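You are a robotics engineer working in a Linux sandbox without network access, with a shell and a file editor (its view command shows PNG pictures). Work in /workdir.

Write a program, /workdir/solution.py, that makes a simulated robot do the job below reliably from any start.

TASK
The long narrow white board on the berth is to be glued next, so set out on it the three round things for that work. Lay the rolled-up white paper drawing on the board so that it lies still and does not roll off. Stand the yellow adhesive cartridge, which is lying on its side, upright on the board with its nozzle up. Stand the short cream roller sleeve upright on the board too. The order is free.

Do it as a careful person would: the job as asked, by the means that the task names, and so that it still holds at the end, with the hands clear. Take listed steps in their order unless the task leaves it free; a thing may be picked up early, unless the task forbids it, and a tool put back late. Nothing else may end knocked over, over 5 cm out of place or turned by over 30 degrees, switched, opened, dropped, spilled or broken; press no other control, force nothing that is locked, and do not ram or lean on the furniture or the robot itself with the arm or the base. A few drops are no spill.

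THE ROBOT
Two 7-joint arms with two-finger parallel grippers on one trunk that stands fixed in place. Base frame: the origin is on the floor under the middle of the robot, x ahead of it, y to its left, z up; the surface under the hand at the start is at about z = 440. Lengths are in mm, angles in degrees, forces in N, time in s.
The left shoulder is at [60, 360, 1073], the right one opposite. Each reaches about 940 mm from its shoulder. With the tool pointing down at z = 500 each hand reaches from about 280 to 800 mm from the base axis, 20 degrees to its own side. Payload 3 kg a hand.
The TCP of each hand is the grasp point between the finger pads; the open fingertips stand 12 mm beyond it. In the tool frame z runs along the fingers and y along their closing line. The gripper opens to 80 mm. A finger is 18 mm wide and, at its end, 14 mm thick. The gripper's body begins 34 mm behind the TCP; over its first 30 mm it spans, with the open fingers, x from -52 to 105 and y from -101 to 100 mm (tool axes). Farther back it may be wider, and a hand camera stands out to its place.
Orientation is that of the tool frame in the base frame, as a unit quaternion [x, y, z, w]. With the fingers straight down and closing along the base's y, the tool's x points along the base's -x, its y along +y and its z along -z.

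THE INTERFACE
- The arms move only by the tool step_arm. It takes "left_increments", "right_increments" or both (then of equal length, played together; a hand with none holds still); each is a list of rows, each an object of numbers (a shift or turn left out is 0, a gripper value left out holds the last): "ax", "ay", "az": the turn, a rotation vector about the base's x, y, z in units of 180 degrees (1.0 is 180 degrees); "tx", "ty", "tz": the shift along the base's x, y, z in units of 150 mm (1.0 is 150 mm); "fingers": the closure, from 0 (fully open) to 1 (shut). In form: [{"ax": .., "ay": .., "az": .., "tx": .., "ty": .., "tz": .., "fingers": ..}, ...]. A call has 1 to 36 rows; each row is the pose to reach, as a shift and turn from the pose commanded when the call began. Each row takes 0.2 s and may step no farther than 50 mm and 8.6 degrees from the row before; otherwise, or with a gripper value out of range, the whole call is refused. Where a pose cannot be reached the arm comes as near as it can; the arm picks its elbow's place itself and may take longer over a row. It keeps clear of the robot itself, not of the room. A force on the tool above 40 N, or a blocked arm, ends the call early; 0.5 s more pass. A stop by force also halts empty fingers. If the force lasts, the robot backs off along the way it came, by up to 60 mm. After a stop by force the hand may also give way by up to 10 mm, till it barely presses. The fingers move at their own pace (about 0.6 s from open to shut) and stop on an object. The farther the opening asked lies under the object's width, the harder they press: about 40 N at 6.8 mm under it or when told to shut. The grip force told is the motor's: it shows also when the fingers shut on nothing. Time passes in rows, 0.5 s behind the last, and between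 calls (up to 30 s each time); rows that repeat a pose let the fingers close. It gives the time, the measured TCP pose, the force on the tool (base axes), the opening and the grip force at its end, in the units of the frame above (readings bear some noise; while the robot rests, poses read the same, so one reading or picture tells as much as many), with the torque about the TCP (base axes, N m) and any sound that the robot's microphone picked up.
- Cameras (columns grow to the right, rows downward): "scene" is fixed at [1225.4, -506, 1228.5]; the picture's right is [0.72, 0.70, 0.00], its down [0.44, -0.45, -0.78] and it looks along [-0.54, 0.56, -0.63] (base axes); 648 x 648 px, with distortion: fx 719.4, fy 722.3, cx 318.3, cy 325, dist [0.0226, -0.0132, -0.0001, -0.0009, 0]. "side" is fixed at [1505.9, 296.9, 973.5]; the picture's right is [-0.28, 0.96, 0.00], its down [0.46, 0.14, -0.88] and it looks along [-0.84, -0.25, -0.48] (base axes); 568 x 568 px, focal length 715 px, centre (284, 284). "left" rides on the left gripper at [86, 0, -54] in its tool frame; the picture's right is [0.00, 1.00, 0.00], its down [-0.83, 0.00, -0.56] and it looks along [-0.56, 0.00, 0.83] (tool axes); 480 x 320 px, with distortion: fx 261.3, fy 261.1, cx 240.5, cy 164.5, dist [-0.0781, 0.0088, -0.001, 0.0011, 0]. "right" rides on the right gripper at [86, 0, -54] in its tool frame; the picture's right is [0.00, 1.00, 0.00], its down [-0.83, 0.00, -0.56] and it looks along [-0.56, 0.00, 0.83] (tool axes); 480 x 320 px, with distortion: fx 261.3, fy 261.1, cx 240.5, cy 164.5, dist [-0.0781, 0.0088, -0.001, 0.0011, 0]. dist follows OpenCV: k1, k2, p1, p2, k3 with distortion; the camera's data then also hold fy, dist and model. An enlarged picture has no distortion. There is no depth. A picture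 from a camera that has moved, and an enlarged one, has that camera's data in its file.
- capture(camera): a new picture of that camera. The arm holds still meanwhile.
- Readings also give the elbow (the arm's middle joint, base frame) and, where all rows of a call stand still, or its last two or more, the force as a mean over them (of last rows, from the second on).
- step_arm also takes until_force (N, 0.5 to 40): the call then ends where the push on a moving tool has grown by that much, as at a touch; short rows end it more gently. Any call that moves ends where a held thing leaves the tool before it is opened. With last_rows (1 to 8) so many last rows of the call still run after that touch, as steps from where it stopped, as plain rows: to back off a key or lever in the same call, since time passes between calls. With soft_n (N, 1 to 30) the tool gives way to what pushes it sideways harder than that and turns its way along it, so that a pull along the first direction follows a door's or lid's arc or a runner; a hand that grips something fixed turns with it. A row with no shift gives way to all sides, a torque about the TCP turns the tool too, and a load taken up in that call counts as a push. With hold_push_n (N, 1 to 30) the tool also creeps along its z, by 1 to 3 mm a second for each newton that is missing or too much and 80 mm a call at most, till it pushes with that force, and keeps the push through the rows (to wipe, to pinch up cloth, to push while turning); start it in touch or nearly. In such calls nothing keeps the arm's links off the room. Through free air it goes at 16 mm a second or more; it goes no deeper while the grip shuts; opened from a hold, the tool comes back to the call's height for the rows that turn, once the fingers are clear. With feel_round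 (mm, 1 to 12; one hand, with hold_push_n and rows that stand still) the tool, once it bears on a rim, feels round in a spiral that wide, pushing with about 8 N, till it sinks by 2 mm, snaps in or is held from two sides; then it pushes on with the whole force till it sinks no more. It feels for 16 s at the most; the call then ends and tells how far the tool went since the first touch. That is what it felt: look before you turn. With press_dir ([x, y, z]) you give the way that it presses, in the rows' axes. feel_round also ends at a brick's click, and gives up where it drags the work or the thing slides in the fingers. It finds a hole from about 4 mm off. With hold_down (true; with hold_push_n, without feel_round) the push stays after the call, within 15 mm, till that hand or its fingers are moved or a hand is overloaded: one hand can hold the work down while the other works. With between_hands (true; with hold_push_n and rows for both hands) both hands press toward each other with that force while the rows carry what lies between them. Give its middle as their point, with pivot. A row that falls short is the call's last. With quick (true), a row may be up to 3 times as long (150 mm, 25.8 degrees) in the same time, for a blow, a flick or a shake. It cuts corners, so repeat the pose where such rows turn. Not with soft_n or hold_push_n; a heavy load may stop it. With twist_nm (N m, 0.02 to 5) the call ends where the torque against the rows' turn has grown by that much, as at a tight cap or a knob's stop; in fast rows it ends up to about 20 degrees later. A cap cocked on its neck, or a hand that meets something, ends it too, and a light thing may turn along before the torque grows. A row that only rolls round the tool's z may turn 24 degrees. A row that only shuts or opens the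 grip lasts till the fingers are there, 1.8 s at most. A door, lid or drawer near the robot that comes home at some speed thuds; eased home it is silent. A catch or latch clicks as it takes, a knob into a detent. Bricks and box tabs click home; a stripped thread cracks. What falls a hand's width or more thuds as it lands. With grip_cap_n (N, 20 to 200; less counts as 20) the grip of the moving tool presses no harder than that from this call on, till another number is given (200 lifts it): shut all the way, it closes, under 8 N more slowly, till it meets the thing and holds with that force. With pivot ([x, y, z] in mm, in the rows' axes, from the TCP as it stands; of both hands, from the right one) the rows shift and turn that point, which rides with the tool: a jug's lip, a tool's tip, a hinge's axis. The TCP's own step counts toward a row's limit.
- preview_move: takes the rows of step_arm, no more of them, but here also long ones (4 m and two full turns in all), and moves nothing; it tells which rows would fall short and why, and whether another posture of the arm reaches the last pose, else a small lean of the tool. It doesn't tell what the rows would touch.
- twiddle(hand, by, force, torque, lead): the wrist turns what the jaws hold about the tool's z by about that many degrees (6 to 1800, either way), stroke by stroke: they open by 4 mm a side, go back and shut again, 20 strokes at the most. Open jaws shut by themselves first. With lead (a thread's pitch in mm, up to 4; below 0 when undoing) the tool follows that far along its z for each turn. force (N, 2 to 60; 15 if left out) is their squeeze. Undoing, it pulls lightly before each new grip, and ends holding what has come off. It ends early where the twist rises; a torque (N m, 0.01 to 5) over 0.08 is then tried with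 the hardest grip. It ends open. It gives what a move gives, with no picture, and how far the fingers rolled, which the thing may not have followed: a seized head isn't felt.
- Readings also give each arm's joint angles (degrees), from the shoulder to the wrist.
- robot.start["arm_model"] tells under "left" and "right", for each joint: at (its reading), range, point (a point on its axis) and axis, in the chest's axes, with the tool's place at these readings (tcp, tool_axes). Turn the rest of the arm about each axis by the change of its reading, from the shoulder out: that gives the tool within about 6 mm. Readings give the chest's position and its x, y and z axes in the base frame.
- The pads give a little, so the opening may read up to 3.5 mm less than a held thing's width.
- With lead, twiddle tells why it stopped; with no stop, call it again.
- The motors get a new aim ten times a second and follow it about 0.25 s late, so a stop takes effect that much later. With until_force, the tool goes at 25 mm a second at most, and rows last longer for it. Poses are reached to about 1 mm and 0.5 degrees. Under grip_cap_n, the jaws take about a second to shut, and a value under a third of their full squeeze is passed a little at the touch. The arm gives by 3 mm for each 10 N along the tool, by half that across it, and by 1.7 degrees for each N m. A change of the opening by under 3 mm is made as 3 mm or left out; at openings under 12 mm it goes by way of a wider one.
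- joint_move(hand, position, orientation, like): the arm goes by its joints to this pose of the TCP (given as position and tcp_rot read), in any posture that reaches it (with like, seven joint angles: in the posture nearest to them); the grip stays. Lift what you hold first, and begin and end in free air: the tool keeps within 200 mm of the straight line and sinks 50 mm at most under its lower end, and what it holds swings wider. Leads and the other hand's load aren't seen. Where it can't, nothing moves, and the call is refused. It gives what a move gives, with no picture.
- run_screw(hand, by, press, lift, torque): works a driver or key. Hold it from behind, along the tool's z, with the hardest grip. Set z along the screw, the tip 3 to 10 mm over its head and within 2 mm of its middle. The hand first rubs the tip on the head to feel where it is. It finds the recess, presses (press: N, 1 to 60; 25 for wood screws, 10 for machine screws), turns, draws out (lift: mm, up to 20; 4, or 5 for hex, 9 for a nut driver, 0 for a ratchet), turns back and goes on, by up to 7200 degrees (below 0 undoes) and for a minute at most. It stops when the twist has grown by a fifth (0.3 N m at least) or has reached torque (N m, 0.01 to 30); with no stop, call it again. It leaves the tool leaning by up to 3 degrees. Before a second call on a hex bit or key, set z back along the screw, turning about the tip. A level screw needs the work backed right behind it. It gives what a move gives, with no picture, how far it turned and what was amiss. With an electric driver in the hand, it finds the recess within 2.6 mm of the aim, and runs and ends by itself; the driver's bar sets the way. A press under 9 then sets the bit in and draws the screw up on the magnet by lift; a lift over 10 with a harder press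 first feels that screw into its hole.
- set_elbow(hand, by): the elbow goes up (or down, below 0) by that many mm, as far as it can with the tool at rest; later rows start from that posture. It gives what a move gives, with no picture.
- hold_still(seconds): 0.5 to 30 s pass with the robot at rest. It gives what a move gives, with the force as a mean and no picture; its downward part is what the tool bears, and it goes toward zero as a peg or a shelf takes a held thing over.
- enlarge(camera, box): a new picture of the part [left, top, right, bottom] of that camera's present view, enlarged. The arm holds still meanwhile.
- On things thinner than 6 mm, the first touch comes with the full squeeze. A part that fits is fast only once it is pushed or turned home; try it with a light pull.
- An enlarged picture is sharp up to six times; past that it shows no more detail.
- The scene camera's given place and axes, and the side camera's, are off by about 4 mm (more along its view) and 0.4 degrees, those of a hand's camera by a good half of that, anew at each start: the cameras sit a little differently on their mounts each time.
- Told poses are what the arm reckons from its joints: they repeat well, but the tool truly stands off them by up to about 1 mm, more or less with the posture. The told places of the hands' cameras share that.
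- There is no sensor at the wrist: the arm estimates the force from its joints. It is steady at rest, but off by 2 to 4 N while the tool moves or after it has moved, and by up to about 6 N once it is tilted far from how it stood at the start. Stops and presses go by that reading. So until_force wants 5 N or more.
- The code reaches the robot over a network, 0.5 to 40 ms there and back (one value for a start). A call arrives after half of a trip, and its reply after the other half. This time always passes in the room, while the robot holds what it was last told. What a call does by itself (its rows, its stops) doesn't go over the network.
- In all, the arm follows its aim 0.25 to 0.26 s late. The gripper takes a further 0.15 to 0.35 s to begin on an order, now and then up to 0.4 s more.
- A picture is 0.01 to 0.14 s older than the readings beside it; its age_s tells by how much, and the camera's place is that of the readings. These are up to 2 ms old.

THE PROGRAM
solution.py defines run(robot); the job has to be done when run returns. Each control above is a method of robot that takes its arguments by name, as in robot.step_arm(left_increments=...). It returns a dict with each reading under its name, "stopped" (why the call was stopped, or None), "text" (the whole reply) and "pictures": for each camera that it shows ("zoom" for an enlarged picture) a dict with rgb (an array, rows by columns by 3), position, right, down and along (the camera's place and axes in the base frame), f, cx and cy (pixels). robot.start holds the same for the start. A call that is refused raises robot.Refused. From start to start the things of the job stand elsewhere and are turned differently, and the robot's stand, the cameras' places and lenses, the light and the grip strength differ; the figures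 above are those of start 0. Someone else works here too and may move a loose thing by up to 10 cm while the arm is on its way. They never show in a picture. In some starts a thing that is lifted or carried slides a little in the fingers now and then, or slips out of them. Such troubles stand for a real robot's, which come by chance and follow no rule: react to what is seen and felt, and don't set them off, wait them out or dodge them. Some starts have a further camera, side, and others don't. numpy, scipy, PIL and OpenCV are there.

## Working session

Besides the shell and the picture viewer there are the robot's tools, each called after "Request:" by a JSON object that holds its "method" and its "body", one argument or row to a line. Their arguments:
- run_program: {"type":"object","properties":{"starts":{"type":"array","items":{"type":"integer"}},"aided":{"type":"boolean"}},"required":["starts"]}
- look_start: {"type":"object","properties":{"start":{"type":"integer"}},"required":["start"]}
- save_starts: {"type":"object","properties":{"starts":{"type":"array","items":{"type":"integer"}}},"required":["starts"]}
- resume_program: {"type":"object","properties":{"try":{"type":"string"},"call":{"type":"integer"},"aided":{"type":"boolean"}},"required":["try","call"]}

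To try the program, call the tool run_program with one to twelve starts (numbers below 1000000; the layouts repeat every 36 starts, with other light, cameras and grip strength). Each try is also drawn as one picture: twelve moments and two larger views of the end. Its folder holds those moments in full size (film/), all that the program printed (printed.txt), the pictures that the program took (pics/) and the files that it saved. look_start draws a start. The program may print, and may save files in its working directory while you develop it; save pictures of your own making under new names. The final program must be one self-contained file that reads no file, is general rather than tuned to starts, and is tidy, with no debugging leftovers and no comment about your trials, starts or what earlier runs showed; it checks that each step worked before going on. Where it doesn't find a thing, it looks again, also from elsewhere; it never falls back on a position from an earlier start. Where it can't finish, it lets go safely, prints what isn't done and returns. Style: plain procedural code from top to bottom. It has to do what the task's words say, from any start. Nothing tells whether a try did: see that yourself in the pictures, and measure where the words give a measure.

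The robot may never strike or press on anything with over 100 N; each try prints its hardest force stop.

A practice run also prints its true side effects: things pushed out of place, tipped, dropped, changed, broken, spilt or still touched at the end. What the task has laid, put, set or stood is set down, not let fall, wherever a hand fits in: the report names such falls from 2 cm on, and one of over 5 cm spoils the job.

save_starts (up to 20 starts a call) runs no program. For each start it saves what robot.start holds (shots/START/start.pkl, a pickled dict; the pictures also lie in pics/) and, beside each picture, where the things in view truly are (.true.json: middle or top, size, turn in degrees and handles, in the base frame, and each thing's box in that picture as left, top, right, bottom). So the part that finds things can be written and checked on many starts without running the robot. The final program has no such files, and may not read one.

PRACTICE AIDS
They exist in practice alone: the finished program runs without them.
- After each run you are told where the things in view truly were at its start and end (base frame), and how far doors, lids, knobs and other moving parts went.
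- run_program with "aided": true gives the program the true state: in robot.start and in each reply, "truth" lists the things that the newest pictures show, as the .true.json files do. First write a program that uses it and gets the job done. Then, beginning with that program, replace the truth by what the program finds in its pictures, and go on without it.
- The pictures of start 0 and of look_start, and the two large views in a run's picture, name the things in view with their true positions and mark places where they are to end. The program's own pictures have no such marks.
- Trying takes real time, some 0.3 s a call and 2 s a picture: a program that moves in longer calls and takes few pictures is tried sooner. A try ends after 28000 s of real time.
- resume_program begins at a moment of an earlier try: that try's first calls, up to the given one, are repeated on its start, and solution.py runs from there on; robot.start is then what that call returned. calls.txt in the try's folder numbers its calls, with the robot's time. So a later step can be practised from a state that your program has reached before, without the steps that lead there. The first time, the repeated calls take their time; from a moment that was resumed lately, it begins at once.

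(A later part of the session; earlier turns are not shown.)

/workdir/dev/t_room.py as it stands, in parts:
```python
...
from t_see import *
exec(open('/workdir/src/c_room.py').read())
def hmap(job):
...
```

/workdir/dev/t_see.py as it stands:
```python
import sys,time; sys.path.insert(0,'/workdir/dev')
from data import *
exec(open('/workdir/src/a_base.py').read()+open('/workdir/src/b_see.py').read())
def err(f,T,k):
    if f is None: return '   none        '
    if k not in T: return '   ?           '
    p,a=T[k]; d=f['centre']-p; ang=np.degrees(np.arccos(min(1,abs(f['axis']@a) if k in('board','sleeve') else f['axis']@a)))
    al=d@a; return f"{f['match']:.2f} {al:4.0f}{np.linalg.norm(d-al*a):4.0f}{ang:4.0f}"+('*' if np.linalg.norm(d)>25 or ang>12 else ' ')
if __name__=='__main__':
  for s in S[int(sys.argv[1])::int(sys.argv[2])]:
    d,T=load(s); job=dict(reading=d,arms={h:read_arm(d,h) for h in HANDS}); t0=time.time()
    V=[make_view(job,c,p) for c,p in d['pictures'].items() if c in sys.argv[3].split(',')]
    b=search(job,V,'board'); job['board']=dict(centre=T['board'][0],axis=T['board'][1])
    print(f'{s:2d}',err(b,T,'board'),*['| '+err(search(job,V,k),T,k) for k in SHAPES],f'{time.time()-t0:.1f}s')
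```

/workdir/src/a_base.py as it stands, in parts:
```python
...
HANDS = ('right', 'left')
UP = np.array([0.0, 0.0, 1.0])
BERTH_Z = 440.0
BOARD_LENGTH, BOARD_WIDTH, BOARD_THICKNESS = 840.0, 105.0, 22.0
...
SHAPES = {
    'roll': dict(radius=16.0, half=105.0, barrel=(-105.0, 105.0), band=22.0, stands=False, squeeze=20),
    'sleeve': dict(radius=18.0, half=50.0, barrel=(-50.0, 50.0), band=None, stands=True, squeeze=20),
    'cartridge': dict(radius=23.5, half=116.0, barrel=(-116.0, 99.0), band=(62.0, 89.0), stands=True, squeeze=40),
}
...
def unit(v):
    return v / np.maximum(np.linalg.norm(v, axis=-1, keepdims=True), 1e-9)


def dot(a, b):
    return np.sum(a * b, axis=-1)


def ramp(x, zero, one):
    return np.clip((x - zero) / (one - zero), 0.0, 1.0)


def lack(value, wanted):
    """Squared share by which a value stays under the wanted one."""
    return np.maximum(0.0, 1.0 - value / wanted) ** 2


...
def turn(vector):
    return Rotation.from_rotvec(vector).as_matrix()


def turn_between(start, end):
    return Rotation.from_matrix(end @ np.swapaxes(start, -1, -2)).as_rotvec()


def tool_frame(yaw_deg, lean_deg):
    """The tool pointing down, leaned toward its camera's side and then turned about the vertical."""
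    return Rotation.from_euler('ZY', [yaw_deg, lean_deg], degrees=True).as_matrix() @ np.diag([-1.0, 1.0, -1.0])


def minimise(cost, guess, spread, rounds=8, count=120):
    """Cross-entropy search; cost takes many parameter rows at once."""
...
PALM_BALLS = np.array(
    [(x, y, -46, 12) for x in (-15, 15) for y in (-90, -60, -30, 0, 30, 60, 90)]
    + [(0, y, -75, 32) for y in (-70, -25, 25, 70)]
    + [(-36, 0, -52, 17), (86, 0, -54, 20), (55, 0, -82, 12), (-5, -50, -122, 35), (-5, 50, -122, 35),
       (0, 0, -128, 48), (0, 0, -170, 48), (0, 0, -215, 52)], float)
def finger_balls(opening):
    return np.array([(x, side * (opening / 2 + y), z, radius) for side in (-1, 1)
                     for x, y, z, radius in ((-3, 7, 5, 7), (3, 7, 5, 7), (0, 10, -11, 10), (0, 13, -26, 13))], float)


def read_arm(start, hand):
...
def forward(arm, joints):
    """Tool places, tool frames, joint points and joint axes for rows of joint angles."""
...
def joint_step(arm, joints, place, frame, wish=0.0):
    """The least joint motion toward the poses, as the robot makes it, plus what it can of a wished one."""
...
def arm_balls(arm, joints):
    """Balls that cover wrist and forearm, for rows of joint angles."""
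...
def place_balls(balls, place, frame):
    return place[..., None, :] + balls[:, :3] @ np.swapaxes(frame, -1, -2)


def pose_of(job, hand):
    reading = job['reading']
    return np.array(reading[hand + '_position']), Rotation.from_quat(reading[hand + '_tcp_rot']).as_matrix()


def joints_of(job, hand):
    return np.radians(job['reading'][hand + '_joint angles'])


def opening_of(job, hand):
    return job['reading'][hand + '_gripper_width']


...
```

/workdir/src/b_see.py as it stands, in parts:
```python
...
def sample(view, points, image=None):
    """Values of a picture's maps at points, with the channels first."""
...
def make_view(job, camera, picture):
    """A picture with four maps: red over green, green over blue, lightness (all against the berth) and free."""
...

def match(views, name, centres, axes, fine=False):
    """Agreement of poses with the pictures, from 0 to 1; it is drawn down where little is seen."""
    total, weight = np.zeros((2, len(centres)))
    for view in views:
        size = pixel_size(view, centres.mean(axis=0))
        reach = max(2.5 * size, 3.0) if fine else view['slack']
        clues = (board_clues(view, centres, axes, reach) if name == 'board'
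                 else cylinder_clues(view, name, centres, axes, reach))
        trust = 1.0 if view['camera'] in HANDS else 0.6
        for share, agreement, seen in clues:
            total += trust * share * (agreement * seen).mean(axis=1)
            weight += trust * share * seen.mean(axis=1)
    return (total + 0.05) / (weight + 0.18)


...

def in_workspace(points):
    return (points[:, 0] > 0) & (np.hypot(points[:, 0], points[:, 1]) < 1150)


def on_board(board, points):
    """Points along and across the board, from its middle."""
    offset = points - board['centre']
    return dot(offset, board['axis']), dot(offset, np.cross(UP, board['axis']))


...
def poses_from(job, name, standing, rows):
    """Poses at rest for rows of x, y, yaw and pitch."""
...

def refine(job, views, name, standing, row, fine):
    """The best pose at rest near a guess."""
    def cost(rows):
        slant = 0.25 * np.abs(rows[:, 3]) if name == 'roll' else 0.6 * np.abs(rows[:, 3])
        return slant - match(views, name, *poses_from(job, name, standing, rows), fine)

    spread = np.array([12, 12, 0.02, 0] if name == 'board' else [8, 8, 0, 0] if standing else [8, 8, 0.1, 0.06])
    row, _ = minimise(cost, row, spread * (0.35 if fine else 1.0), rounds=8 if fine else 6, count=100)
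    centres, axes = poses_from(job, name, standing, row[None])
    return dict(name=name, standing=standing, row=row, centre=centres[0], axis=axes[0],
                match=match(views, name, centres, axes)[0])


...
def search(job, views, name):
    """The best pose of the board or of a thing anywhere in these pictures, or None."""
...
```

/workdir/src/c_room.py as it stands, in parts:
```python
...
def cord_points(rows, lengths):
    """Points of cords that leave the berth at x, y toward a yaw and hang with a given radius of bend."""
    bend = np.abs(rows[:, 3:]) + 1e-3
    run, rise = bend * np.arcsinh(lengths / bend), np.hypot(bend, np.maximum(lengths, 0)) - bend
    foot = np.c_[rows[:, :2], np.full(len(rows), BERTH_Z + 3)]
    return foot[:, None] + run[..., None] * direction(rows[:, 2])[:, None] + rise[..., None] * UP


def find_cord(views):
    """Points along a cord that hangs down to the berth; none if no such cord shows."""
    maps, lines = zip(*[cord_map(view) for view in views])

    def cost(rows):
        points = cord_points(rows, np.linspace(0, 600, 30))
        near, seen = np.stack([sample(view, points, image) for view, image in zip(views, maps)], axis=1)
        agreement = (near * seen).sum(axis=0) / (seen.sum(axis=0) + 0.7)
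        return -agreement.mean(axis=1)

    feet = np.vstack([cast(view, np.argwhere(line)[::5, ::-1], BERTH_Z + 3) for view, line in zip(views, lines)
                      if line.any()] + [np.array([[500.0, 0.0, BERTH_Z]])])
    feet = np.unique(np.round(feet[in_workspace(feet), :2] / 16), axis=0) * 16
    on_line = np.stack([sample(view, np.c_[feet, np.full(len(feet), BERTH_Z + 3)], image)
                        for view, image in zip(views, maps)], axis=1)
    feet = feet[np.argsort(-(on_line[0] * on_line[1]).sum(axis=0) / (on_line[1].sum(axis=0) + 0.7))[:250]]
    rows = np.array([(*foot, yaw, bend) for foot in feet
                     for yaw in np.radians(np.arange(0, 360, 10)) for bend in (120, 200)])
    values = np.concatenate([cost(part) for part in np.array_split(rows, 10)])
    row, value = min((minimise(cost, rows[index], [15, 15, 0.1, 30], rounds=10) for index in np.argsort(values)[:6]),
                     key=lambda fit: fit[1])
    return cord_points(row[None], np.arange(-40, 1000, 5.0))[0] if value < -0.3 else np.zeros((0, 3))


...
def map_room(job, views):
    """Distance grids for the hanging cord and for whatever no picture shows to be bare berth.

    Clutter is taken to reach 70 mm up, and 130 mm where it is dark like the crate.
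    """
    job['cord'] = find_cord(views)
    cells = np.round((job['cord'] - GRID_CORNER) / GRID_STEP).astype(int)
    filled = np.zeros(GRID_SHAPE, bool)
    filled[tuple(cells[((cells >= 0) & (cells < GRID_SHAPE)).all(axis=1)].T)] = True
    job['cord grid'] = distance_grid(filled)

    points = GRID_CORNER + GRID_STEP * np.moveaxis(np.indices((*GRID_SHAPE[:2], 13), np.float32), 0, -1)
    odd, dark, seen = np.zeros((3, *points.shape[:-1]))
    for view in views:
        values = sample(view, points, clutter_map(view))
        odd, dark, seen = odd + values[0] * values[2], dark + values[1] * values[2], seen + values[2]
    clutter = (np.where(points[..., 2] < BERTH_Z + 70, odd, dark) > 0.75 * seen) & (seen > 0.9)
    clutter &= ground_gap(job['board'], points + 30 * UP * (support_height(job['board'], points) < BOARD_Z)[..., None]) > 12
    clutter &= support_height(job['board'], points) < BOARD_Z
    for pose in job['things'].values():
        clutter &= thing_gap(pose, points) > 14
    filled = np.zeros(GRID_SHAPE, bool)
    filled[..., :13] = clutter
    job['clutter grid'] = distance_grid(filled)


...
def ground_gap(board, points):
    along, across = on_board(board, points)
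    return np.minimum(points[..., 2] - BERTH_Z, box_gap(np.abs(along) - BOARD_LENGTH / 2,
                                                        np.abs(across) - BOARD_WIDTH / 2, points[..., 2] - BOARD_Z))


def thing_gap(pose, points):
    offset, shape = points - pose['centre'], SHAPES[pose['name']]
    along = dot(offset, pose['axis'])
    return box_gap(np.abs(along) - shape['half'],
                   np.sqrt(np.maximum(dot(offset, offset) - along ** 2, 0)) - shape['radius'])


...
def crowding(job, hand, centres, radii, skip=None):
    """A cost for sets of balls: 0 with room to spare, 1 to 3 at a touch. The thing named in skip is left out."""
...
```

View /workdir/out/a.png

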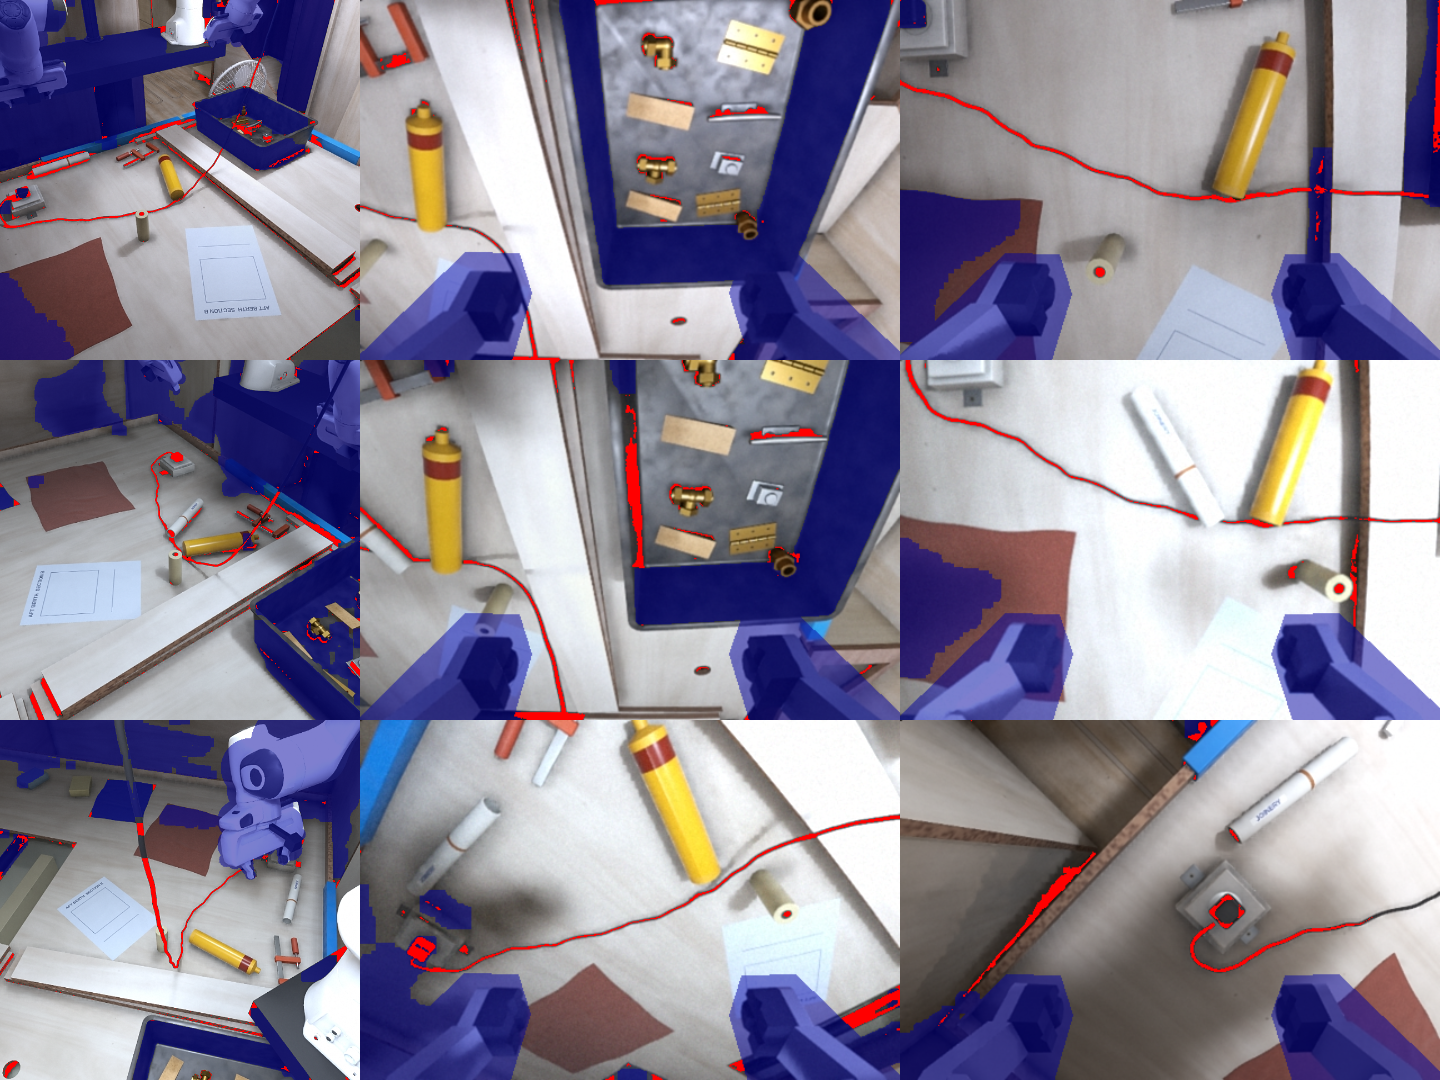

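```bash
cd /workdir && python3 - <<'EOF'
s=open('src/c_room.py').read()
s=s.replace('''        points = cord_points(rows, np.linspace(0, 600, 30))
        near, seen = np.stack([sample(view, points, image) for view, image in zip(views, maps)], axis=1)
        agreement = (near * seen).sum(axis=0) / (seen.sum(axis=0) + 0.7)
        return -agreement.mean(axis=1)
''','''        return -agreement(cord_points(rows, np.linspace(-20, 520, 28))).mean(axis=1)
''')
s=s.replace('''    def cost(rows):
        return -agreement''','''    def agreement(points):
        near, seen = np.stack([sample(view, points, image) for view, image in zip(views, maps)], axis=1)
        return ((near * seen).sum(axis=0) / (seen.sum(axis=0) + 1.5)) ** 2

    def cost(rows):
        return -agreement''')
old=s[s.index("    on_line = np.stack("):s.index("    rows = np.array([(*foot")]
s=s.replace(old,"    feet = feet[np.argsort(-agreement(np.c_[feet, np.full(len(feet), BERTH_Z + 3)]))[:200]]\n")
s=s.replace("if value < -0.3 else","if value < -0.1 else")
old=s[s.index("    clutter = (np.where("):s.index("    for pose in job['things'].values():\n        clutter")]
s=s.replace(old,'''    clutter = (np.where(points[..., 2] < BERTH_Z + 70, odd, dark) > 0.75 * seen) & (seen > 1.5)
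    clutter &= ndimage.maximum_filter(clutter[..., :3].any(axis=2), 5)[..., None]
    along, across = on_board(job['board'], points)
    clutter &= (np.abs(along) > BOARD_LENGTH / 2 + 10) | (np.abs(across) > BOARD_WIDTH / 2 + 30)
''')
open('src/c_room.py','w').write(s)
EOF
cat > src/d_plan.py <<'EOF'
# ---------------------------------------------------------------- planning
# A hold is where a thing's centre and axis lie in the tool frame.

SPOTS = np.arange(-390.0, 391.0, 15.0)           # places along the board's middle line
LIFT = 40.0


def strain(arm, joints, error):
    margin = np.minimum(joints - arm['range'][:, 0], arm['range'][:, 1] - joints).min(axis=-1)
    return 1.5 * lack(margin, np.radians(10)) + np.minimum(error / 3, 5) ** 2


def reach(arm, joints, places, frames):
    """Joint angles for poses, found from the given ones, and what they cost in strain."""
    joints = joints + np.zeros((len(places), 7))
    _, tool, _, axes = forward(arm, joints)
    joints[:, 6] += dot(turn_between(tool, frames), axes[:, 6])
    for _ in range(14):
        joints, error = joint_step(arm, joints, places, frames)
        joints[:, :6] = np.clip(joints[:, :6], *arm['range'][:6].T)
    middle = arm['range'][6].mean()
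    joints[:, 6] = middle + (joints[:, 6] - middle + np.pi) % (2 * np.pi) - np.pi
    return joints, strain(arm, joints, error)


def arm_cost(job, hand, joints):
    centres, radii = arm_balls(job['arms'][hand], joints)
    return (crowding(job, hand, centres[:, :5], radii[:5])
            + 4 * lack((ground_gap(job['board'], centres) - radii).min(axis=-1), 30))


def pose_cost(job, hand, places, frames, shifts, name=None):
    """Cost of tool poses at a thing, together with the poses at these shifts from them."""
    balls = np.vstack([PALM_BALLS, finger_balls(open_for(name))])
    leeway = np.where(np.arange(len(balls)) < len(PALM_BALLS), 0.0, 9.0) - balls[:, 3]
    cost, joints = np.zeros(len(places)), np.tile(joints_of(job, hand), (len(places), 1))
    for shift in shifts:
        live = cost < 6
        centres = place_balls(balls, (places + shift)[live], frames[live])
        cost[live] = np.maximum(cost[live], crowding(job, hand, centres, balls[:, 3], name)
                                + 30 * lack((ground_gap(job['board'], centres) + leeway).min(axis=-1), 12))
    cost[cost >= 6] = np.inf
    for shift in shifts[::max(len(shifts) - 1, 1)]:
        live = cost < 8
        if live.any():
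            joints[live], strained = reach(job['arms'][hand], joints[live], (places + shift)[live], frames[live])
            cost[live] += 0.7 * (strained + arm_cost(job, hand, joints[live]))
    return cost


def open_for(name):
    return 80.0 if name is None else 2 * SHAPES[name]['radius'] + 22


def thing_balls(name, centres, axes):
    radius, half = SHAPES[name]['radius'], SHAPES[name]['half']
    stations = np.linspace(0.7 * radius - half, half - 0.7 * radius, int(1.6 * half / radius) + 1)
    return centres[..., None, :] + stations[:, None] * axes[..., None, :], np.full(len(stations), radius + 1)


def possible_holds(name):
    """Centres, axes and costs of the holds that leave the palm clear of the thing."""
    offsets = dict(roll=np.arange(-80, 81, 20), sleeve=[-30, 0, 30], cartridge=np.arange(-20, 61, 20))[name]
    angle, offset = (part.ravel() for part in np.meshgrid(np.radians(np.arange(0, 360, 10)), offsets))
    axes = np.stack([np.sin(angle), 0 * angle, np.cos(angle)], axis=1)
    centres = 2 * UP - offset[:, None] * axes
    gaps = thing_gap(dict(name=name, centre=centres[:, None], axis=axes[:, None]), PALM_BALLS[:, :3]) - PALM_BALLS[:, 3]
    cost = dict(roll=0.7 * (offset / 100) ** 2 + 2 * axes[:, 2] ** 2,
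                sleeve=0.5 * (1 + np.sign(offset) * axes[:, 2]) + 0.3 * axes[:, 0] ** 2,
                cartridge=((offset - 15) / 50) ** 2 + 4 * axes[:, 2] ** 2 + 0.2 * (axes[:, 0] < 0))[name]
    good = (gaps.min(axis=1) > 7) & (cost < 1.2)
    return centres[good], axes[good], cost[good]


def axis_frames(axes, sideways):
    sideways = unit(sideways - dot(sideways, axes)[..., None] * axes)
    axes = axes + 0 * sideways
    return np.stack([np.cross(sideways, axes), sideways, axes], axis=-1)


def tool_frames(hold_axes, axis, standing):
    """For each hold, the sensible tool frames all round a thing's axis: hold numbers and frames."""
    first = np.array([1.0, 0.0, 0.0]) if standing else unit(np.cross(UP, axis))
    spins = np.radians(np.arange(0, 360, 10))[:, None]
    around = axis_frames(axis, np.cos(spins) * first + np.sin(spins) * np.cross(axis, first))
    frames = around @ np.swapaxes(axis_frames(hold_axes, np.array([0.0, 1.0, 0.0])), 1, 2)[:, None]
    sensible = (frames[..., 2, 2] < (0.35 if standing else -0.6)) & (np.abs(frames[..., 2, 1]) < 0.4)
    return np.nonzero(sensible)[0], frames[sensible]


def pickings(job, hand, name, holds):
    """The ways to take a thing where it is: hold numbers, places, frames and costs."""
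    pose = job['things'][name]
    index, frames = tool_frames(holds[1], pose['axis'], pose['standing'])
    places = pose['centre'] - np.einsum('nij,nj->ni', frames, holds[0][index])
    back = -frames[:, :, 2]
    cost = pose_cost(job, hand, places, frames, [130 * back, LIFT * UP, 60 * back, 0.0], name)
    return index, places, frames, cost + holds[2][index] + 0.4 * (1 - back[:, 2]) + frames[:, 2, 1] ** 2


def goal_centres(job, name, spots):
    shape = SHAPES[name]
    height = shape['half'] if shape['stands'] else shape['radius']
    return job['board']['centre'] + np.multiply.outer(spots, job['board']['axis']) + height * UP


def placings(job, hand, name, holds):
    """The ways to set a held thing on the board: hold numbers, spot numbers, axes, places, frames and costs."""
    shape, shoulder = SHAPES[name], job['arms'][hand]['point'][1]
    goals = goal_centres(job, name, SPOTS)
    near = np.nonzero((np.linalg.norm(goals - shoulder, axis=1) < 1000)
                      & (np.abs(SPOTS) + footprint(name) < BOARD_LENGTH / 2 - 8))[0]
    ways = []
    for axis in dict(roll=[job['board']['axis'], -job['board']['axis']], sleeve=[UP, -UP], cartridge=[UP])[name]:
        index, frames = tool_frames(holds[1], axis, shape['stands'])
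        spot, which = (part.ravel() for part in np.meshgrid(near, np.arange(len(index))))
        ways.append((index[which], spot, np.tile(axis, (len(spot), 1)), frames[which]))
    index, spot, axes, frames = (np.concatenate(part) for part in zip(*ways))
    places = goals[spot] - np.einsum('nij,nj->ni', frames, holds[0][index])
    cost = pose_cost(job, hand, places, frames, [-90 * frames[:, :, 2], LIFT * UP, 0.0], name)
    cost += np.maximum(*[crowding(job, hand, *thing_balls(name, goals[spot] + rise * UP, axes), name)
                         for rise in (0.0, LIFT)])
    return index, spot, axes, places, frames, cost + 2 * frames[:, 2, 1] ** 2


def footprint(name):
    return SHAPES[name]['radius' if SHAPES[name]['stands'] else 'half']


def spacing_costs(job, name):
    """For each spot of a thing: the least cost of fitting the other two on the board as well."""
    total, grids = 0.0, {}
    for axis, other in enumerate(SHAPES):
        form = [-1 if i == axis else 1 for i in range(3)]
        if other != name and is_set_out(job, other):
            spots, cost = np.array([on_board(job['board'], job['things'][other]['centre'])[0]]), np.zeros(1)
        else:
            spots, cost = SPOTS, np.minimum(job['prospects'].get(other, 0 * SPOTS), 20) * (other != name)
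            cost = cost + 2 * lack(BOARD_LENGTH / 2 - np.abs(SPOTS) - footprint(other), 35)
        total, grids[other] = total + cost.reshape(form), spots.reshape(form)
    for one, other, wanted in (('roll', 'sleeve', 60), ('roll', 'cartridge', 60), ('sleeve', 'cartridge', 100)):
        total = total + 3 * lack(np.abs(grids[one] - grids[other]) - footprint(one) - footprint(other), wanted)
    return total.min(axis=tuple(axis for axis, other in enumerate(SHAPES) if other != name))


def least_per(count, index, cost):
    least = np.full(count, np.inf)
    np.minimum.at(least, index, cost)
    return least


def weigh_up(job, name):
    """For each hand: holds, pickings and the cost of each hold at each spot. It also notes the thing's prospects."""
    holds, choices, prospect = possible_holds(name), {}, np.full(len(SPOTS), np.inf)
    for hand in HANDS:
        picks = pickings(job, hand, name, holds)
        pick_cost = least_per(len(holds[0]), picks[0], picks[3])
        usable = np.argsort(pick_cost)[:24]
        usable = usable[pick_cost[usable] < min(pick_cost.min(), prospect.min(), 6) + 1.5]
        table = np.full((len(holds[0]), len(SPOTS)), np.inf)
        if len(usable):
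            index, spot, *_, cost = placings(job, hand, name, [part[usable] for part in holds])
            np.minimum.at(table, (usable[index], spot), cost)
        choices[hand] = picks, table
        prospect = np.minimum(prospect, (pick_cost[:, None] + table).min(axis=0))
    job['prospects'][name] = prospect
    return holds, choices


def choose_grasps(job, name):
    """A few unlike grasps, the best first, that let a thing be both picked up and set out."""
    holds, choices = weigh_up(job, name)
    spacing, grasps = spacing_costs(job, name), []
    for hand, ((index, places, frames, cost), table) in choices.items():
        total = cost + (table + spacing - spacing.min()).min(axis=1)[index]
        for _ in range(3):
            best = np.argmin(total) if len(total) else None
            if best is not None and total[best] < 9:
                grasps.append(dict(hand=hand, place=places[best], frame=frames[best], cost=total[best],
                                   hold=dict(name=name, centre=holds[0][index[best]], axis=holds[1][index[best]])))
                total[np.linalg.norm(turn_between(frames[best], frames), axis=1) < 0.6] = np.inf
    return sorted(grasps, key=lambda grasp: grasp['cost'])


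def choose_placings(job, hand):
    """A few unlike ways, the best first, to set out what the hand holds."""
    hold = job['held']
    _, spot, axes, places, frames, cost = placings(job, hand, hold['name'], (hold['centre'][None], hold['axis'][None]))
    spacing, chosen = spacing_costs(job, hold['name']), []
    total = cost + (spacing - spacing.min())[spot]
    while len(chosen) < 3 and len(total) and total.min() < 9:
        best = np.argmin(total)
        chosen.append(dict(hand=hand, place=places[best], frame=frames[best], cost=total[best], axis=axes[best],
                           centre=goal_centres(job, hold['name'], SPOTS[spot[best]])))
        total[np.linalg.norm(turn_between(frames[best], frames), axis=1) < 0.35] = np.inf
    return chosen


def aligned(hold, centre, axis, frame):
    """The tool pose nearest to a frame at which a hold lies at this centre and along this axis."""
    frame = Rotation.align_vectors([axis], [frame @ hold['axis']])[0].as_matrix() @ frame
    return centre - frame @ hold['centre'], frame


def plan_route(job, hand, place, frame, onward=0.0):
    """Places, frames and cost of a curved way to a pose; the arm has to reach a further shift from there too."""
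    arm, hold, joints = job['arms'][hand], job['held'], joints_of(job, hand)
    start_place, start_frame = pose_of(job, hand)
    end_joints = reach(arm, joints, place[None], frame[None])[0][0]
    balls = np.vstack([PALM_BALLS, finger_balls(opening_of(job, hand))])
    if hold:
        balls = np.vstack([balls, np.column_stack(thing_balls(hold['name'], hold['centre'], hold['axis']))])
    shares = np.linspace(0, 1, 60)[:, None]
    swing = forward(arm, joints + shares * (end_joints - joints))[1]
    swing = turn(shares * turn_between(swing[-1], frame) + (1 - shares) * turn_between(swing[0], start_frame)) @ swing
    span = np.linalg.norm(place - start_place) + 100 * np.abs(end_joints - joints).max()
    t = np.linspace(0, 1, int(np.clip(span / 22, 10, 32)))

    def course(rows):
        bends = (3 * t * (1 - t) ** 2)[:, None] * rows[:, None, :3] + (3 * t ** 2 * (1 - t))[:, None] * rows[:, None, 3:6]
        early, late = np.clip(rows[:, 6:7], 0, 0.5), np.clip(rows[:, 7:], 0, 0.4)
        turned = np.round(ramp(t, early, 1 - late) * (len(swing) - 1)).astype(int)
        return start_place + t[:, None] * (place - start_place) + bends, swing[turned]

    def cost(rows):
        places, frames = course(rows)
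        tracked, strained = [np.tile(joints, (len(rows), 1))], 0.0
        for step_place, step_frame in [*zip(np.swapaxes(places, 0, 1), np.swapaxes(frames, 0, 1)),
                                       (place + onward / 2, frame), (place + onward, frame)][1:]:
            moved = tracked[-1]
            for _ in range(3):
                moved, error = joint_step(arm, moved, step_place, step_frame)
                moved = np.clip(moved, *arm['range'].T)
            tracked.append(moved)
            strained = np.maximum(strained, 0.4 * strain(arm, moved, error / 3))
        centres = place_balls(balls, places, frames)
        low = (ground_gap(job['board'], centres) - balls[:, 3]).min(axis=-1)
        tight = (crowding(job, hand, centres, balls[:, 3]) + 4 * lack(low, 32)
                 + arm_cost(job, hand, np.stack(tracked[:len(t)], axis=1).reshape(-1, 7)).reshape(len(rows), -1))
        length = np.linalg.norm(np.diff(places, axis=1), axis=2).sum(axis=1)
        height = low.mean(axis=1) / 400 if hold else -np.minimum(low, 150).mean(axis=1) / 1500
        return (tight.max(axis=1) + 2 * tight.mean(axis=1) + strained + length / 1500 + height
                + 0.05 * np.abs(rows[:, 6:]).sum(axis=1))

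    size = min(0.4 * span + 20, 170)
    row, value = minimise(cost, [0, 0, 0.3 * size, 0, 0, 0.3 * size, 0, 0], [size] * 6 + [0.2, 0.2], rounds=7, count=72)
    places, frames = course(row[None])
    return places[0], frames[0], value


EOF
cat > src/e_act.py <<'EOF'
# ---------------------------------------------------------------- moving

LOOKOUT = dict(left=np.array([380.0, 300.0, 830.0]), right=np.array([420.0, -120.0, 820.0]))
REST = dict(left=np.array([370.0, 330.0, 1000.0]), right=np.array([420.0, -140.0, 950.0]))


def send(job, hand, places, frames, opening=None, **options):
    """One call of step_arm through these poses; True if nothing stopped it."""
    place, frame = pose_of(job, hand)
    steps = np.hstack([(places - place) / 150, turn_between(frame, frames) / np.pi])
    fingers = {} if opening is None else {'fingers': float(1 - opening / 80)}
    rows = [dict(zip(('tx', 'ty', 'tz', 'ax', 'ay', 'az'), map(float, step)), **fingers) for step in steps]
    job['reading'] = job['robot'].step_arm(**{hand + '_increments': rows}, **options)
    return not job['reading']['stopped']


def follow(job, hand, places, frames, pace=30.0, **options):
    """Go from the present pose through these ones in rows of a given length; True on arrival."""
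    place, frame = pose_of(job, hand)
    places, frames = np.vstack([place, places]), np.concatenate([frame[None], frames])
    turns = turn_between(frames[:-1], frames[1:])
    efforts = np.maximum(np.linalg.norm(np.diff(places, axis=0), axis=1) / pace,
                         np.degrees(np.linalg.norm(turns, axis=1)) / min(pace / 4, 7.0)) + 1e-6
    marks = np.r_[0, np.cumsum(efforts)]
    times = np.linspace(0, marks[-1], int(marks[-1]) + 2)[1:]
    leg = np.clip(np.searchsorted(marks, times) - 1, 0, len(turns) - 1)
    share = ((times - marks[leg]) / efforts[leg])[:, None]
    places, frames = places[leg] + share * (places[leg + 1] - places[leg]), turn(share * turns[leg]) @ frames[leg]
    for part in np.array_split(np.arange(len(times)), len(times) // 25 + 1):
        if not send(job, hand, places[part], frames[part], **options):
            return False
        place, frame = pose_of(job, hand)
        if (np.linalg.norm(place - places[part[-1]]) > 8
                or np.linalg.norm(turn_between(frame, frames[part[-1]])) > np.radians(3)):
            return False
    return True


def move(job, hand, place, frame, pace=20.0, **options):
    return follow(job, hand, place[None], frame[None], pace, **options)


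def shift(job, hand, by, pace=20.0, **options):
    place, frame = pose_of(job, hand)
    return move(job, hand, place + by, frame, pace, **options)


def set_fingers(job, hand, opening, **options):
    place, frame = pose_of(job, hand)
    send(job, hand, np.tile(place, (3, 1)), np.tile(frame, (3, 1, 1)), opening, **options)


def travel(job, goals, stand_off, **options):
    """Go by the best route to the stand-off pose of one of these goals; gives that goal, or None."""
    best = None
    for goal in goals:
        if best is None or goal['cost'] + 0.9 < best[0]:
            away = stand_off(goal)
            places, frames, cost = plan_route(job, goal['hand'], goal['place'] + away, goal['frame'], -away)
            if cost < 12 and (best is None or goal['cost'] + cost < best[0]):
                best = goal['cost'] + cost, goal, places, frames
    if best is None:
        return None
    _, goal, places, frames = best
    return goal if follow(job, goal['hand'], places[1:], frames[1:], 22.0 if job['held'] else 32.0, **options) else None


def park(job, hand):
    if np.linalg.norm(pose_of(job, hand)[0] - REST[hand]) > 20:
        goals = [dict(hand=hand, place=REST[hand], frame=tool_frame(0, 12), cost=0.0)]
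        travel(job, goals, lambda goal: np.zeros(3))


# ---------------------------------------------------------------- looking

def take_views(job, *hands, fixed=True):
    """New pictures from these hands' cameras and from the fixed ones."""
    cameras = [camera for camera in job['robot'].start['pictures'] if camera not in HANDS and fixed]
    return [make_view(job, camera, job['robot'].capture(camera=camera)['pictures'][camera])
            for camera in [*hands, *cameras]]


def look_at(job, point):
    """Aim a hand's camera at a point, from over the known part of the berth; gives the new views."""
    anchors = [pose['centre'] for pose in job['things'].values()] + [board_end(job), job['board']['centre']]
    frames = np.array([tool_frame(yaw, lean) for yaw in range(-90, 91, 30) for lean in range(-15, 46, 15)])
    goals = []
    for hand in HANDS:
        spots = [np.r_[(LOOKOUT[hand] + share * (anchor - LOOKOUT[hand]))[:2], height]
                 for anchor in anchors for share in (0.0, 0.4, 0.8) for height in (760, 820)]
        places, turned = np.repeat(spots, len(frames), axis=0), np.tile(frames, (len(spots), 1, 1))
        sight = point - places - turned @ [86, 0, -54]
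        cost = (8 * (1 - dot(unit(sight), turned @ unit(np.array([-0.42, 0, 0.9]))))
                + (np.linalg.norm(sight, axis=1) / 500) ** 2
                + 0.1 * np.linalg.norm(turn_between(tool_frame(0, 10), turned), axis=1))
        near = np.argsort(cost)[:200]
        cost = cost[near] + pose_cost(job, hand, places[near], turned[near], [0.0])
        best = near[np.argmin(cost)]
        goals.append(dict(hand=hand, place=places[best], frame=turned[best], cost=cost.min()))
    goal = min(goals, key=lambda goal: goal['cost'])
    park(job, HANDS[goal['hand'] == 'right'])
    travel(job, [goal], lambda goal: np.zeros(3))
    return take_views(job, goal['hand'], fixed=False)


def board_end(job):
    """The end of the board that is nearer to the robot."""
    board = job['board']
    return board['centre'] - np.sign(dot(board['centre'], board['axis'])) * BOARD_LENGTH / 2 * board['axis']


def locate(job, name, views):
    """Bring what is known of a thing up to date with new views; gives its pose if they show it."""
    known = job['things'].get(name)
    found = [search(job, views, name)]
    if known:
        found.append(refine(job, views, name, known['standing'], known['row'], False))
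    found = [pose for pose in found if pose and pose['match'] > SURE]
    if found:
        best = max(found, key=lambda pose: pose['match'] - 0.06 * bool(known and has_moved(known, pose, 20)))
        job['things'][name] = refine(job, views, name, best['standing'], best['row'], True)
        return job['things'][name]
    if known and match(views, name, known['centre'][None], known['axis'][None], prior=0.8)[0] < 0.5:
        del job['things'][name]
    return None


def has_moved(before, after, limit):
    slant = np.linalg.norm(np.cross(before['axis'], after['axis']))
    return max(np.linalg.norm(after['centre'] - before['centre']), slant * SHAPES[after['name']]['half']) > limit


def take_stock(job, views):
    """Fit the board, the things and the room to these views; False if they show no board."""
    board = search(job, views, 'board')
    if board is None or board['match'] < 0.45:
        return False
    job['board'], job['things'] = refine(job, views, 'board', False, board['row'], True), {}
    for name in SHAPES:
        locate(job, name, views)
    map_room(job, views)
    return True


def survey(job):
    """Draw the hands back, find everything roughly, and then look closer; False if there is no board."""
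    views = [make_view(job, hand, job['robot'].start['pictures'][hand]) for hand in HANDS]
    for lean in (5, 30, -20):
        for hand in reversed(HANDS):
            move(job, hand, LOOKOUT[hand], tool_frame(0, lean + 15 * (hand == 'right')), 25.0)
        views += take_views(job, *HANDS)
        if take_stock(job, views):
            break
    else:
        return False
    views += look_at(job, board_end(job) + 0.2 * (job['board']['centre'] - board_end(job)))
    if job['things']:
        views += look_at(job, np.mean([pose['centre'] for pose in job['things'].values()], axis=0))
    take_stock(job, views[2:])
    return True


def look_for(job, name, near):
    """Look for a thing round a point, further and further off, until it shows."""
    board, views = job['board'], take_views(job, *HANDS)
    across = np.cross(UP, board['axis'])
    for along, side in ((0, 0), (0, -1), (0, 1), (-1, -0.5), (1, -0.5), (-1, -1.5), (1, -1.5), (1, 1)):
        if locate(job, name, views):
            return True
        views += look_at(job, np.r_[(near + 220 * (along * board['axis'] + side * across))[:2], BERTH_Z])
    return locate(job, name, views) is not None


def is_set_out(job, name):
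    pose, shape = job['things'].get(name), SHAPES[name]
    if pose is None or pose['standing'] != shape['stands']:
        return False
    ends = pose['centre'] + np.outer([-1, 1], pose['axis']) * shape['half'] * (not shape['stands'])
    along, across = on_board(job['board'], ends)
    return bool(np.abs(along).max() < BOARD_LENGTH / 2 - shape['radius'] * shape['stands']
                and np.abs(across).max() < BOARD_WIDTH / 2 - shape['radius'])


def fit_hold(job, hand, views):
    """Measure how the thing lies between the pads, where it can have swung and slid; gives the match."""
    hold, (place, frame) = job['held'], pose_of(job, hand)

    def holds(rows):
        swung = turn(rows[:, :1] * [0, 1, 0])
        axes = swung @ hold['axis']
        return swung @ hold['centre'] + rows[:, 1:2] * axes + rows[:, 2:3] * np.cross([0, 1, 0], axes), axes

    def agreement(rows, fine):
        centres, axes = holds(rows)
        centres = centres + rows[:, 3:] * [0, 1, 0]
        return match(views, hold['name'], place + centres @ frame.T, axes @ frame.T, fine)

    row = np.zeros(4)
    for fine, spread in ((False, [0.25, 15, 4, 1.5]), (True, [0.04, 3, 2, 1.5])):
        row, _ = minimise(lambda rows: np.abs(rows) @ [0.1, 0.001, 0.002, 0.002] - agreement(rows, fine), row, spread)
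    value = agreement(row[None], False)[0]
    if value > SURE:
        centres, axes = holds(row[None])
        job['held'] = dict(name=hold['name'], centre=centres[0], axis=axes[0])
    return value


# ---------------------------------------------------------------- picking up and setting down

def still_holds(job, hand):
    return abs(opening_of(job, hand) + 1.5 - 2 * SHAPES[job['held']['name']]['radius']) < 6


def let_go(job, hand, name):
    """Open by a little, let the thing settle, open further and draw the hand back."""
    job['held'] = None
    set_fingers(job, hand, max(opening_of(job, hand), 2 * SHAPES[name]['radius']) + 5)
    set_fingers(job, hand, open_for(name))
    shift(job, hand, -90 * pose_of(job, hand)[1][:, 2], 12.0)


def pick_up(job, name):
    """Take a thing, looking at it twice on the way in; gives the hand that holds it, or None."""
    grasps = choose_grasps(job, name)
    if not grasps:
        return None
    hand = grasps[0]['hand']
    park(job, HANDS[hand == 'right'])
    planned = job['things'][name]
    grasp = travel(job, [grasp for grasp in grasps if grasp['hand'] == hand],
                   lambda grasp: -130 * grasp['frame'][:, 2], opening=open_for(name))
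    if grasp is None:
        return None
    hold, frame, views = grasp['hold'], grasp['frame'], []
    for back, limit in ((130, 22), (55, 10)):
        if back < 130 and not move(job, hand, place - back * frame[:, 2], frame, 12.0):
            return None
        pose = locate(job, name, take_views(job, hand, fixed=False))
        if pose is None or pose['standing'] != planned['standing'] or has_moved(planned, pose, limit):
            shift(job, hand, (back - 130) * frame[:, 2])
            return None
        planned, sign = pose, np.sign(dot(pose['axis'], frame @ hold['axis']))
        place, frame = aligned(hold, pose['centre'], sign * pose['axis'], frame)
    move(job, hand, place - 45 * frame[:, 2], frame, 8.0)
    for _ in range(2):
        if move(job, hand, place, frame, 5.0, until_force=7):
            break
    if np.linalg.norm(pose_of(job, hand)[0] - place) < 6:
        set_fingers(job, hand, 0.0, grip_cap_n=SHAPES[name]['squeeze'])
        job['held'] = dict(name=name, centre=hold['centre'], axis=sign * hold['axis'])
        if still_holds(job, hand):
            del job['things'][name]
            return hand
    let_go(job, hand, name)
    return None


def touch_down(job, hand, place, frame):
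    """Lower the held thing until it bears at about the given pose; True if it does."""
    for _ in range(3):
        before = pose_of(job, hand)[0][2]
        if move(job, hand, place - 14 * UP, frame, 2.5, until_force=5) or not still_holds(job, hand):
            return False
        height = pose_of(job, hand)[0][2]
        if height < place[2] + 2 or before - height < 1.5:
            break
    return True


def put_down(job, hand):
    """Carry the held thing to the board and set it down by touch; True once it is released there."""
    name, goal = job['held']['name'], None
    shift(job, hand, LIFT * UP, 8.0)
    for _ in range(6):
        if not still_holds(job, hand):
            return False
        fit_hold(job, hand, take_views(job, hand, fixed=goal is None))
        if goal:
            place, frame = aligned(job['held'], goal['centre'], goal['axis'], goal['frame'])
        if not goal or np.linalg.norm(place - goal['place']) > 15 or np.linalg.norm(turn_between(frame, goal['frame'])) > 0.2:
            goal = travel(job, choose_placings(job, hand), lambda goal: LIFT * UP)
            continue
        if move(job, hand, place + 12 * UP, frame, 8.0) and touch_down(job, hand, place, frame):
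            fit_hold(job, hand, take_views(job, hand, fixed=False))
            place, frame = pose_of(job, hand)
            centre, axis = place + frame @ job['held']['centre'], frame @ job['held']['axis']
            if still_holds(job, hand) and dot(axis, goal['axis']) > np.cos(np.radians(5)) and centre[2] < goal['centre'][2] + 12:
                row = np.r_[centre[:2], np.arctan2(axis[1], axis[0]), 0.0]
                job['things'][name] = resting_pose(job, name, SHAPES[name]['stands'], row)
                let_go(job, hand, name)
                return True
        if still_holds(job, hand):
            shift(job, hand, (goal['place'][2] + LIFT - pose_of(job, hand)[0][2]) * UP, 8.0)
    return False


def set_out(job, name):
    """One attempt at a thing; afterwards the hand is empty and the things have been looked at again."""
    hand = pick_up(job, name)
    if hand is None:
        return
    if not put_down(job, hand):
        job['last seen'][name] = pose_of(job, hand)[0]
        if still_holds(job, hand):
            shift(job, hand, -250 * UP, 5.0, until_force=7)
        let_go(job, hand, name)
    job['reading'] = job['robot'].hold_still(seconds=1.5)
    views = take_views(job, *HANDS)
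    for other in SHAPES:
        locate(job, other, views)


def run(robot):
    job = dict(robot=robot, reading=robot.start, arms={hand: read_arm(robot.start, hand) for hand in HANDS},
               things={}, prospects={}, held=None)
    job['last seen'] = {}
    if not survey(job):
        print('Not done: the board was not found, so nothing is set out.')
        return
    for name in job['things']:
        weigh_up(job, name)
    for name in SHAPES:
        for _ in range(5):
            if is_set_out(job, name):
                break
            if name in job['things']:
                job['last seen'][name] = job['things'][name]['centre']
            if name in job['things'] or look_for(job, name, job['last seen'].get(name, board_end(job))):
                set_out(job, name)
    for hand in HANDS:
        park(job, hand)
    missing = [name for name in SHAPES if not is_set_out(job, name)]
    print('Not done: ' + ', '.join(missing) + ' not set out on the board.' if missing else 'All three are set out.')
EOF
python3 - <<'EOF'
s=open('/workdir/src/b_see.py').read()
s=s.replace('''def match(views, name, centres, axes, fine=False):
    """Agreement of poses with the pictures, from 0 to 1; it is drawn down where little is seen."""''','''def match(views, name, centres, axes, fine=False, prior=0.28):
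    """Agreement of poses with the pictures, from 0 to 1; it tends to the prior where little is seen."""''')
s=s.replace("return (total + 0.05) / (weight + 0.18)","return (total + 0.18 * prior) / (weight + 0.18)")
s=s.replace('''def refine(job''','''def resting_pose(job, name, standing, row):
    centres, axes = poses_from(job, name, standing, row[None])
    return dict(name=name, standing=standing, row=row, centre=centres[0], axis=axes[0])


def refine(job''')
s=s.replace('''    centres, axes = poses_from(job, name, standing, row[None])
    return dict(name=name, standing=standing, row=row, centre=centres[0], axis=axes[0],
                match=match(views, name, centres, axes)[0])
''','''    pose = resting_pose(job, name, standing, row)
    return dict(pose, match=match(views, name, pose['centre'][None], pose['axis'][None])[0])
''')
s=s.replace("def in_workspace(points):","SURE = 0.56                                      # a match above this is taken as a sighting\n\n\ndef in_workspace(points):")
open('/workdir/src/b_see.py','w').write(s)
EOF
cat > dev/hook.py <<'EOF'


# ======================= development hook (not part of the final program)
import pickle as _pk, time as _tm
_LOG = dict(views=[], events=[])
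_T0 = _tm.time()
def _r(x, n=0):
    return np.round(np.asarray(x, float), n).tolist() if n else np.round(np.asarray(x, float)).astype(int).tolist()
def _ps(p):
    if not p: return str(p)
    return f"{p['name']}{'^' if p.get('standing') else '_'} {_r(p['centre'])} ax{_r(p['axis'],2)} m{p.get('match',0):.2f}"
def _say(job, *a):
    print(f"[{job['reading']['t']:.0f}|{_tm.time()-_T0:.0f}]", *a)
def _wrap(name, after):
    f = globals()[name]
    def g(*a, **k):
        r = f(*a, **k); after(r, *a, **k); return r
    globals()[name] = g
def _mv(v, job, camera, picture):
    v['id'] = len(_LOG['views'])
    rd = {k: x for k, x in job['reading'].items() if k not in ('pictures', 'text', 'truth')}
    _LOG['views'].append(dict(camera=camera, picture=dict(picture), reading=rd, held=job['held'], truth=job.get('truth')))
def _ids(views): return [v['id'] for v in views]
def _ev(kind, job, **k):
    _LOG['events'].append(dict(kind=kind, t=job['reading']['t'], board=job.get('board'), things=dict(job['things']), held=job['held'], cord=job.get('cord'), **k))
def _loc(r, job, name, views):
    _say(job, 'locate', name, _ids(views), _ps(r), '' if r or name not in job['things'] else 'kept'); _ev('locate', job, name=name, views=_ids(views), result=r)
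def _stock(r, job, views):
    _say(job, 'stock', r, _ps(job.get('board')), 'cord', _r(job['cord'][[8, 68]]) if r and len(job['cord']) else None); _ev('stock', job, views=_ids(views))
def _fh(r, job, hand, views):
    h = job['held']; _say(job, 'hold', _ids(views), f'm{r:.2f}', _r(h['centre'], 1), 'ang %.1f' % np.degrees(np.arctan2(h['axis'][0], h['axis'][2]))); _ev('hold', job, hand=hand, views=_ids(views))
def _send(r, job, hand, places, frames, opening=None, **o):
    d = job['reading']; p, F = pose_of(job, hand)
    _say(job, ' send', hand[0], len(places), _r(p), 'z', _r(F[:, 2], 1), 'e%.0f' % np.linalg.norm(p - places[-1]), 'q', _r(d[hand + '_joint angles']), 'w', d[hand + '_gripper_width'], 'F', _r(d[hand + '_contact_force']), (d['stopped'] or '')[:90], *[(k, v) for k, v in d.items() if ('sound' in k or 'heard' in k) and v])
def _gs(r, job, name):
    _say(job, 'grasps', name, [(g['hand'][0], round(g['cost'], 2), _r(g['hold']['centre']), _r(g['frame'][:, 2], 1), _r(g['frame'][:, 0], 1)) for g in r[:3]])
def _pl(r, job, hand):
    _say(job, 'placings', [(round(g['cost'], 2), _r(on_board(job['board'], g['centre'])[0]), _r(g['frame'][:, 2], 1), _r(g['frame'][:, 0], 1)) for g in r[:3]])
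def _rt(r, job, hand, place, frame, onward=0):
    _say(job, ' route', hand[0], _r(place), 'cost %.2f' % r[2], 'top', _r(r[0][:, 2].max()))
for _n, _f in (('make_view', _mv), ('locate', _loc), ('take_stock', _stock), ('fit_hold', _fh), ('send', _send), ('choose_grasps', _gs), ('choose_placings', _pl), ('plan_route', _rt)):
    _wrap(_n, _f)
_run = run
def run(robot):
    import traceback
    _LOG['start'] = {k: v for k, v in robot.start.items() if k != 'pictures'}
    try:
        _run(robot)
    except Exception:
        traceback.print_exc(file=__import__('sys').stdout)
    finally:
        for v in _LOG['views']:
            v['picture']['rgb'] = cv2.imencode('.png', np.ascontiguousarray(v['picture']['rgb']))[1]
        _pk.dump(_LOG, open('log.pkl', 'wb'))
        print(' ' * 3000)
EOF
cat > build.sh <<'EOF'
#!/bin/sh
cd /workdir
cat src/a_base.py src/b_see.py src/c_room.py src/d_plan.py src/e_act.py > out/final.py
if [ "$1" = final ]; then cp out/final.py solution.py; else cat out/final.py dev/hook.py > solution.py; fi
python3 -m py_compile solution.py && wc -l out/final.py
EOF
chmod +x build.sh && ./build.sh && python3 dev/t_room.py && tail -c 300 src/a_base.py | cat -A | tail -3
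```

```text
1196 out/final.py
0.6229252815246582
0.6781296730041504
0.5703222751617432
    return np.vstack([place_balls(balls, *pose_of(job, hand)), centres[0]]), np.r_[balls[:, 3], radii]$
$
$
```

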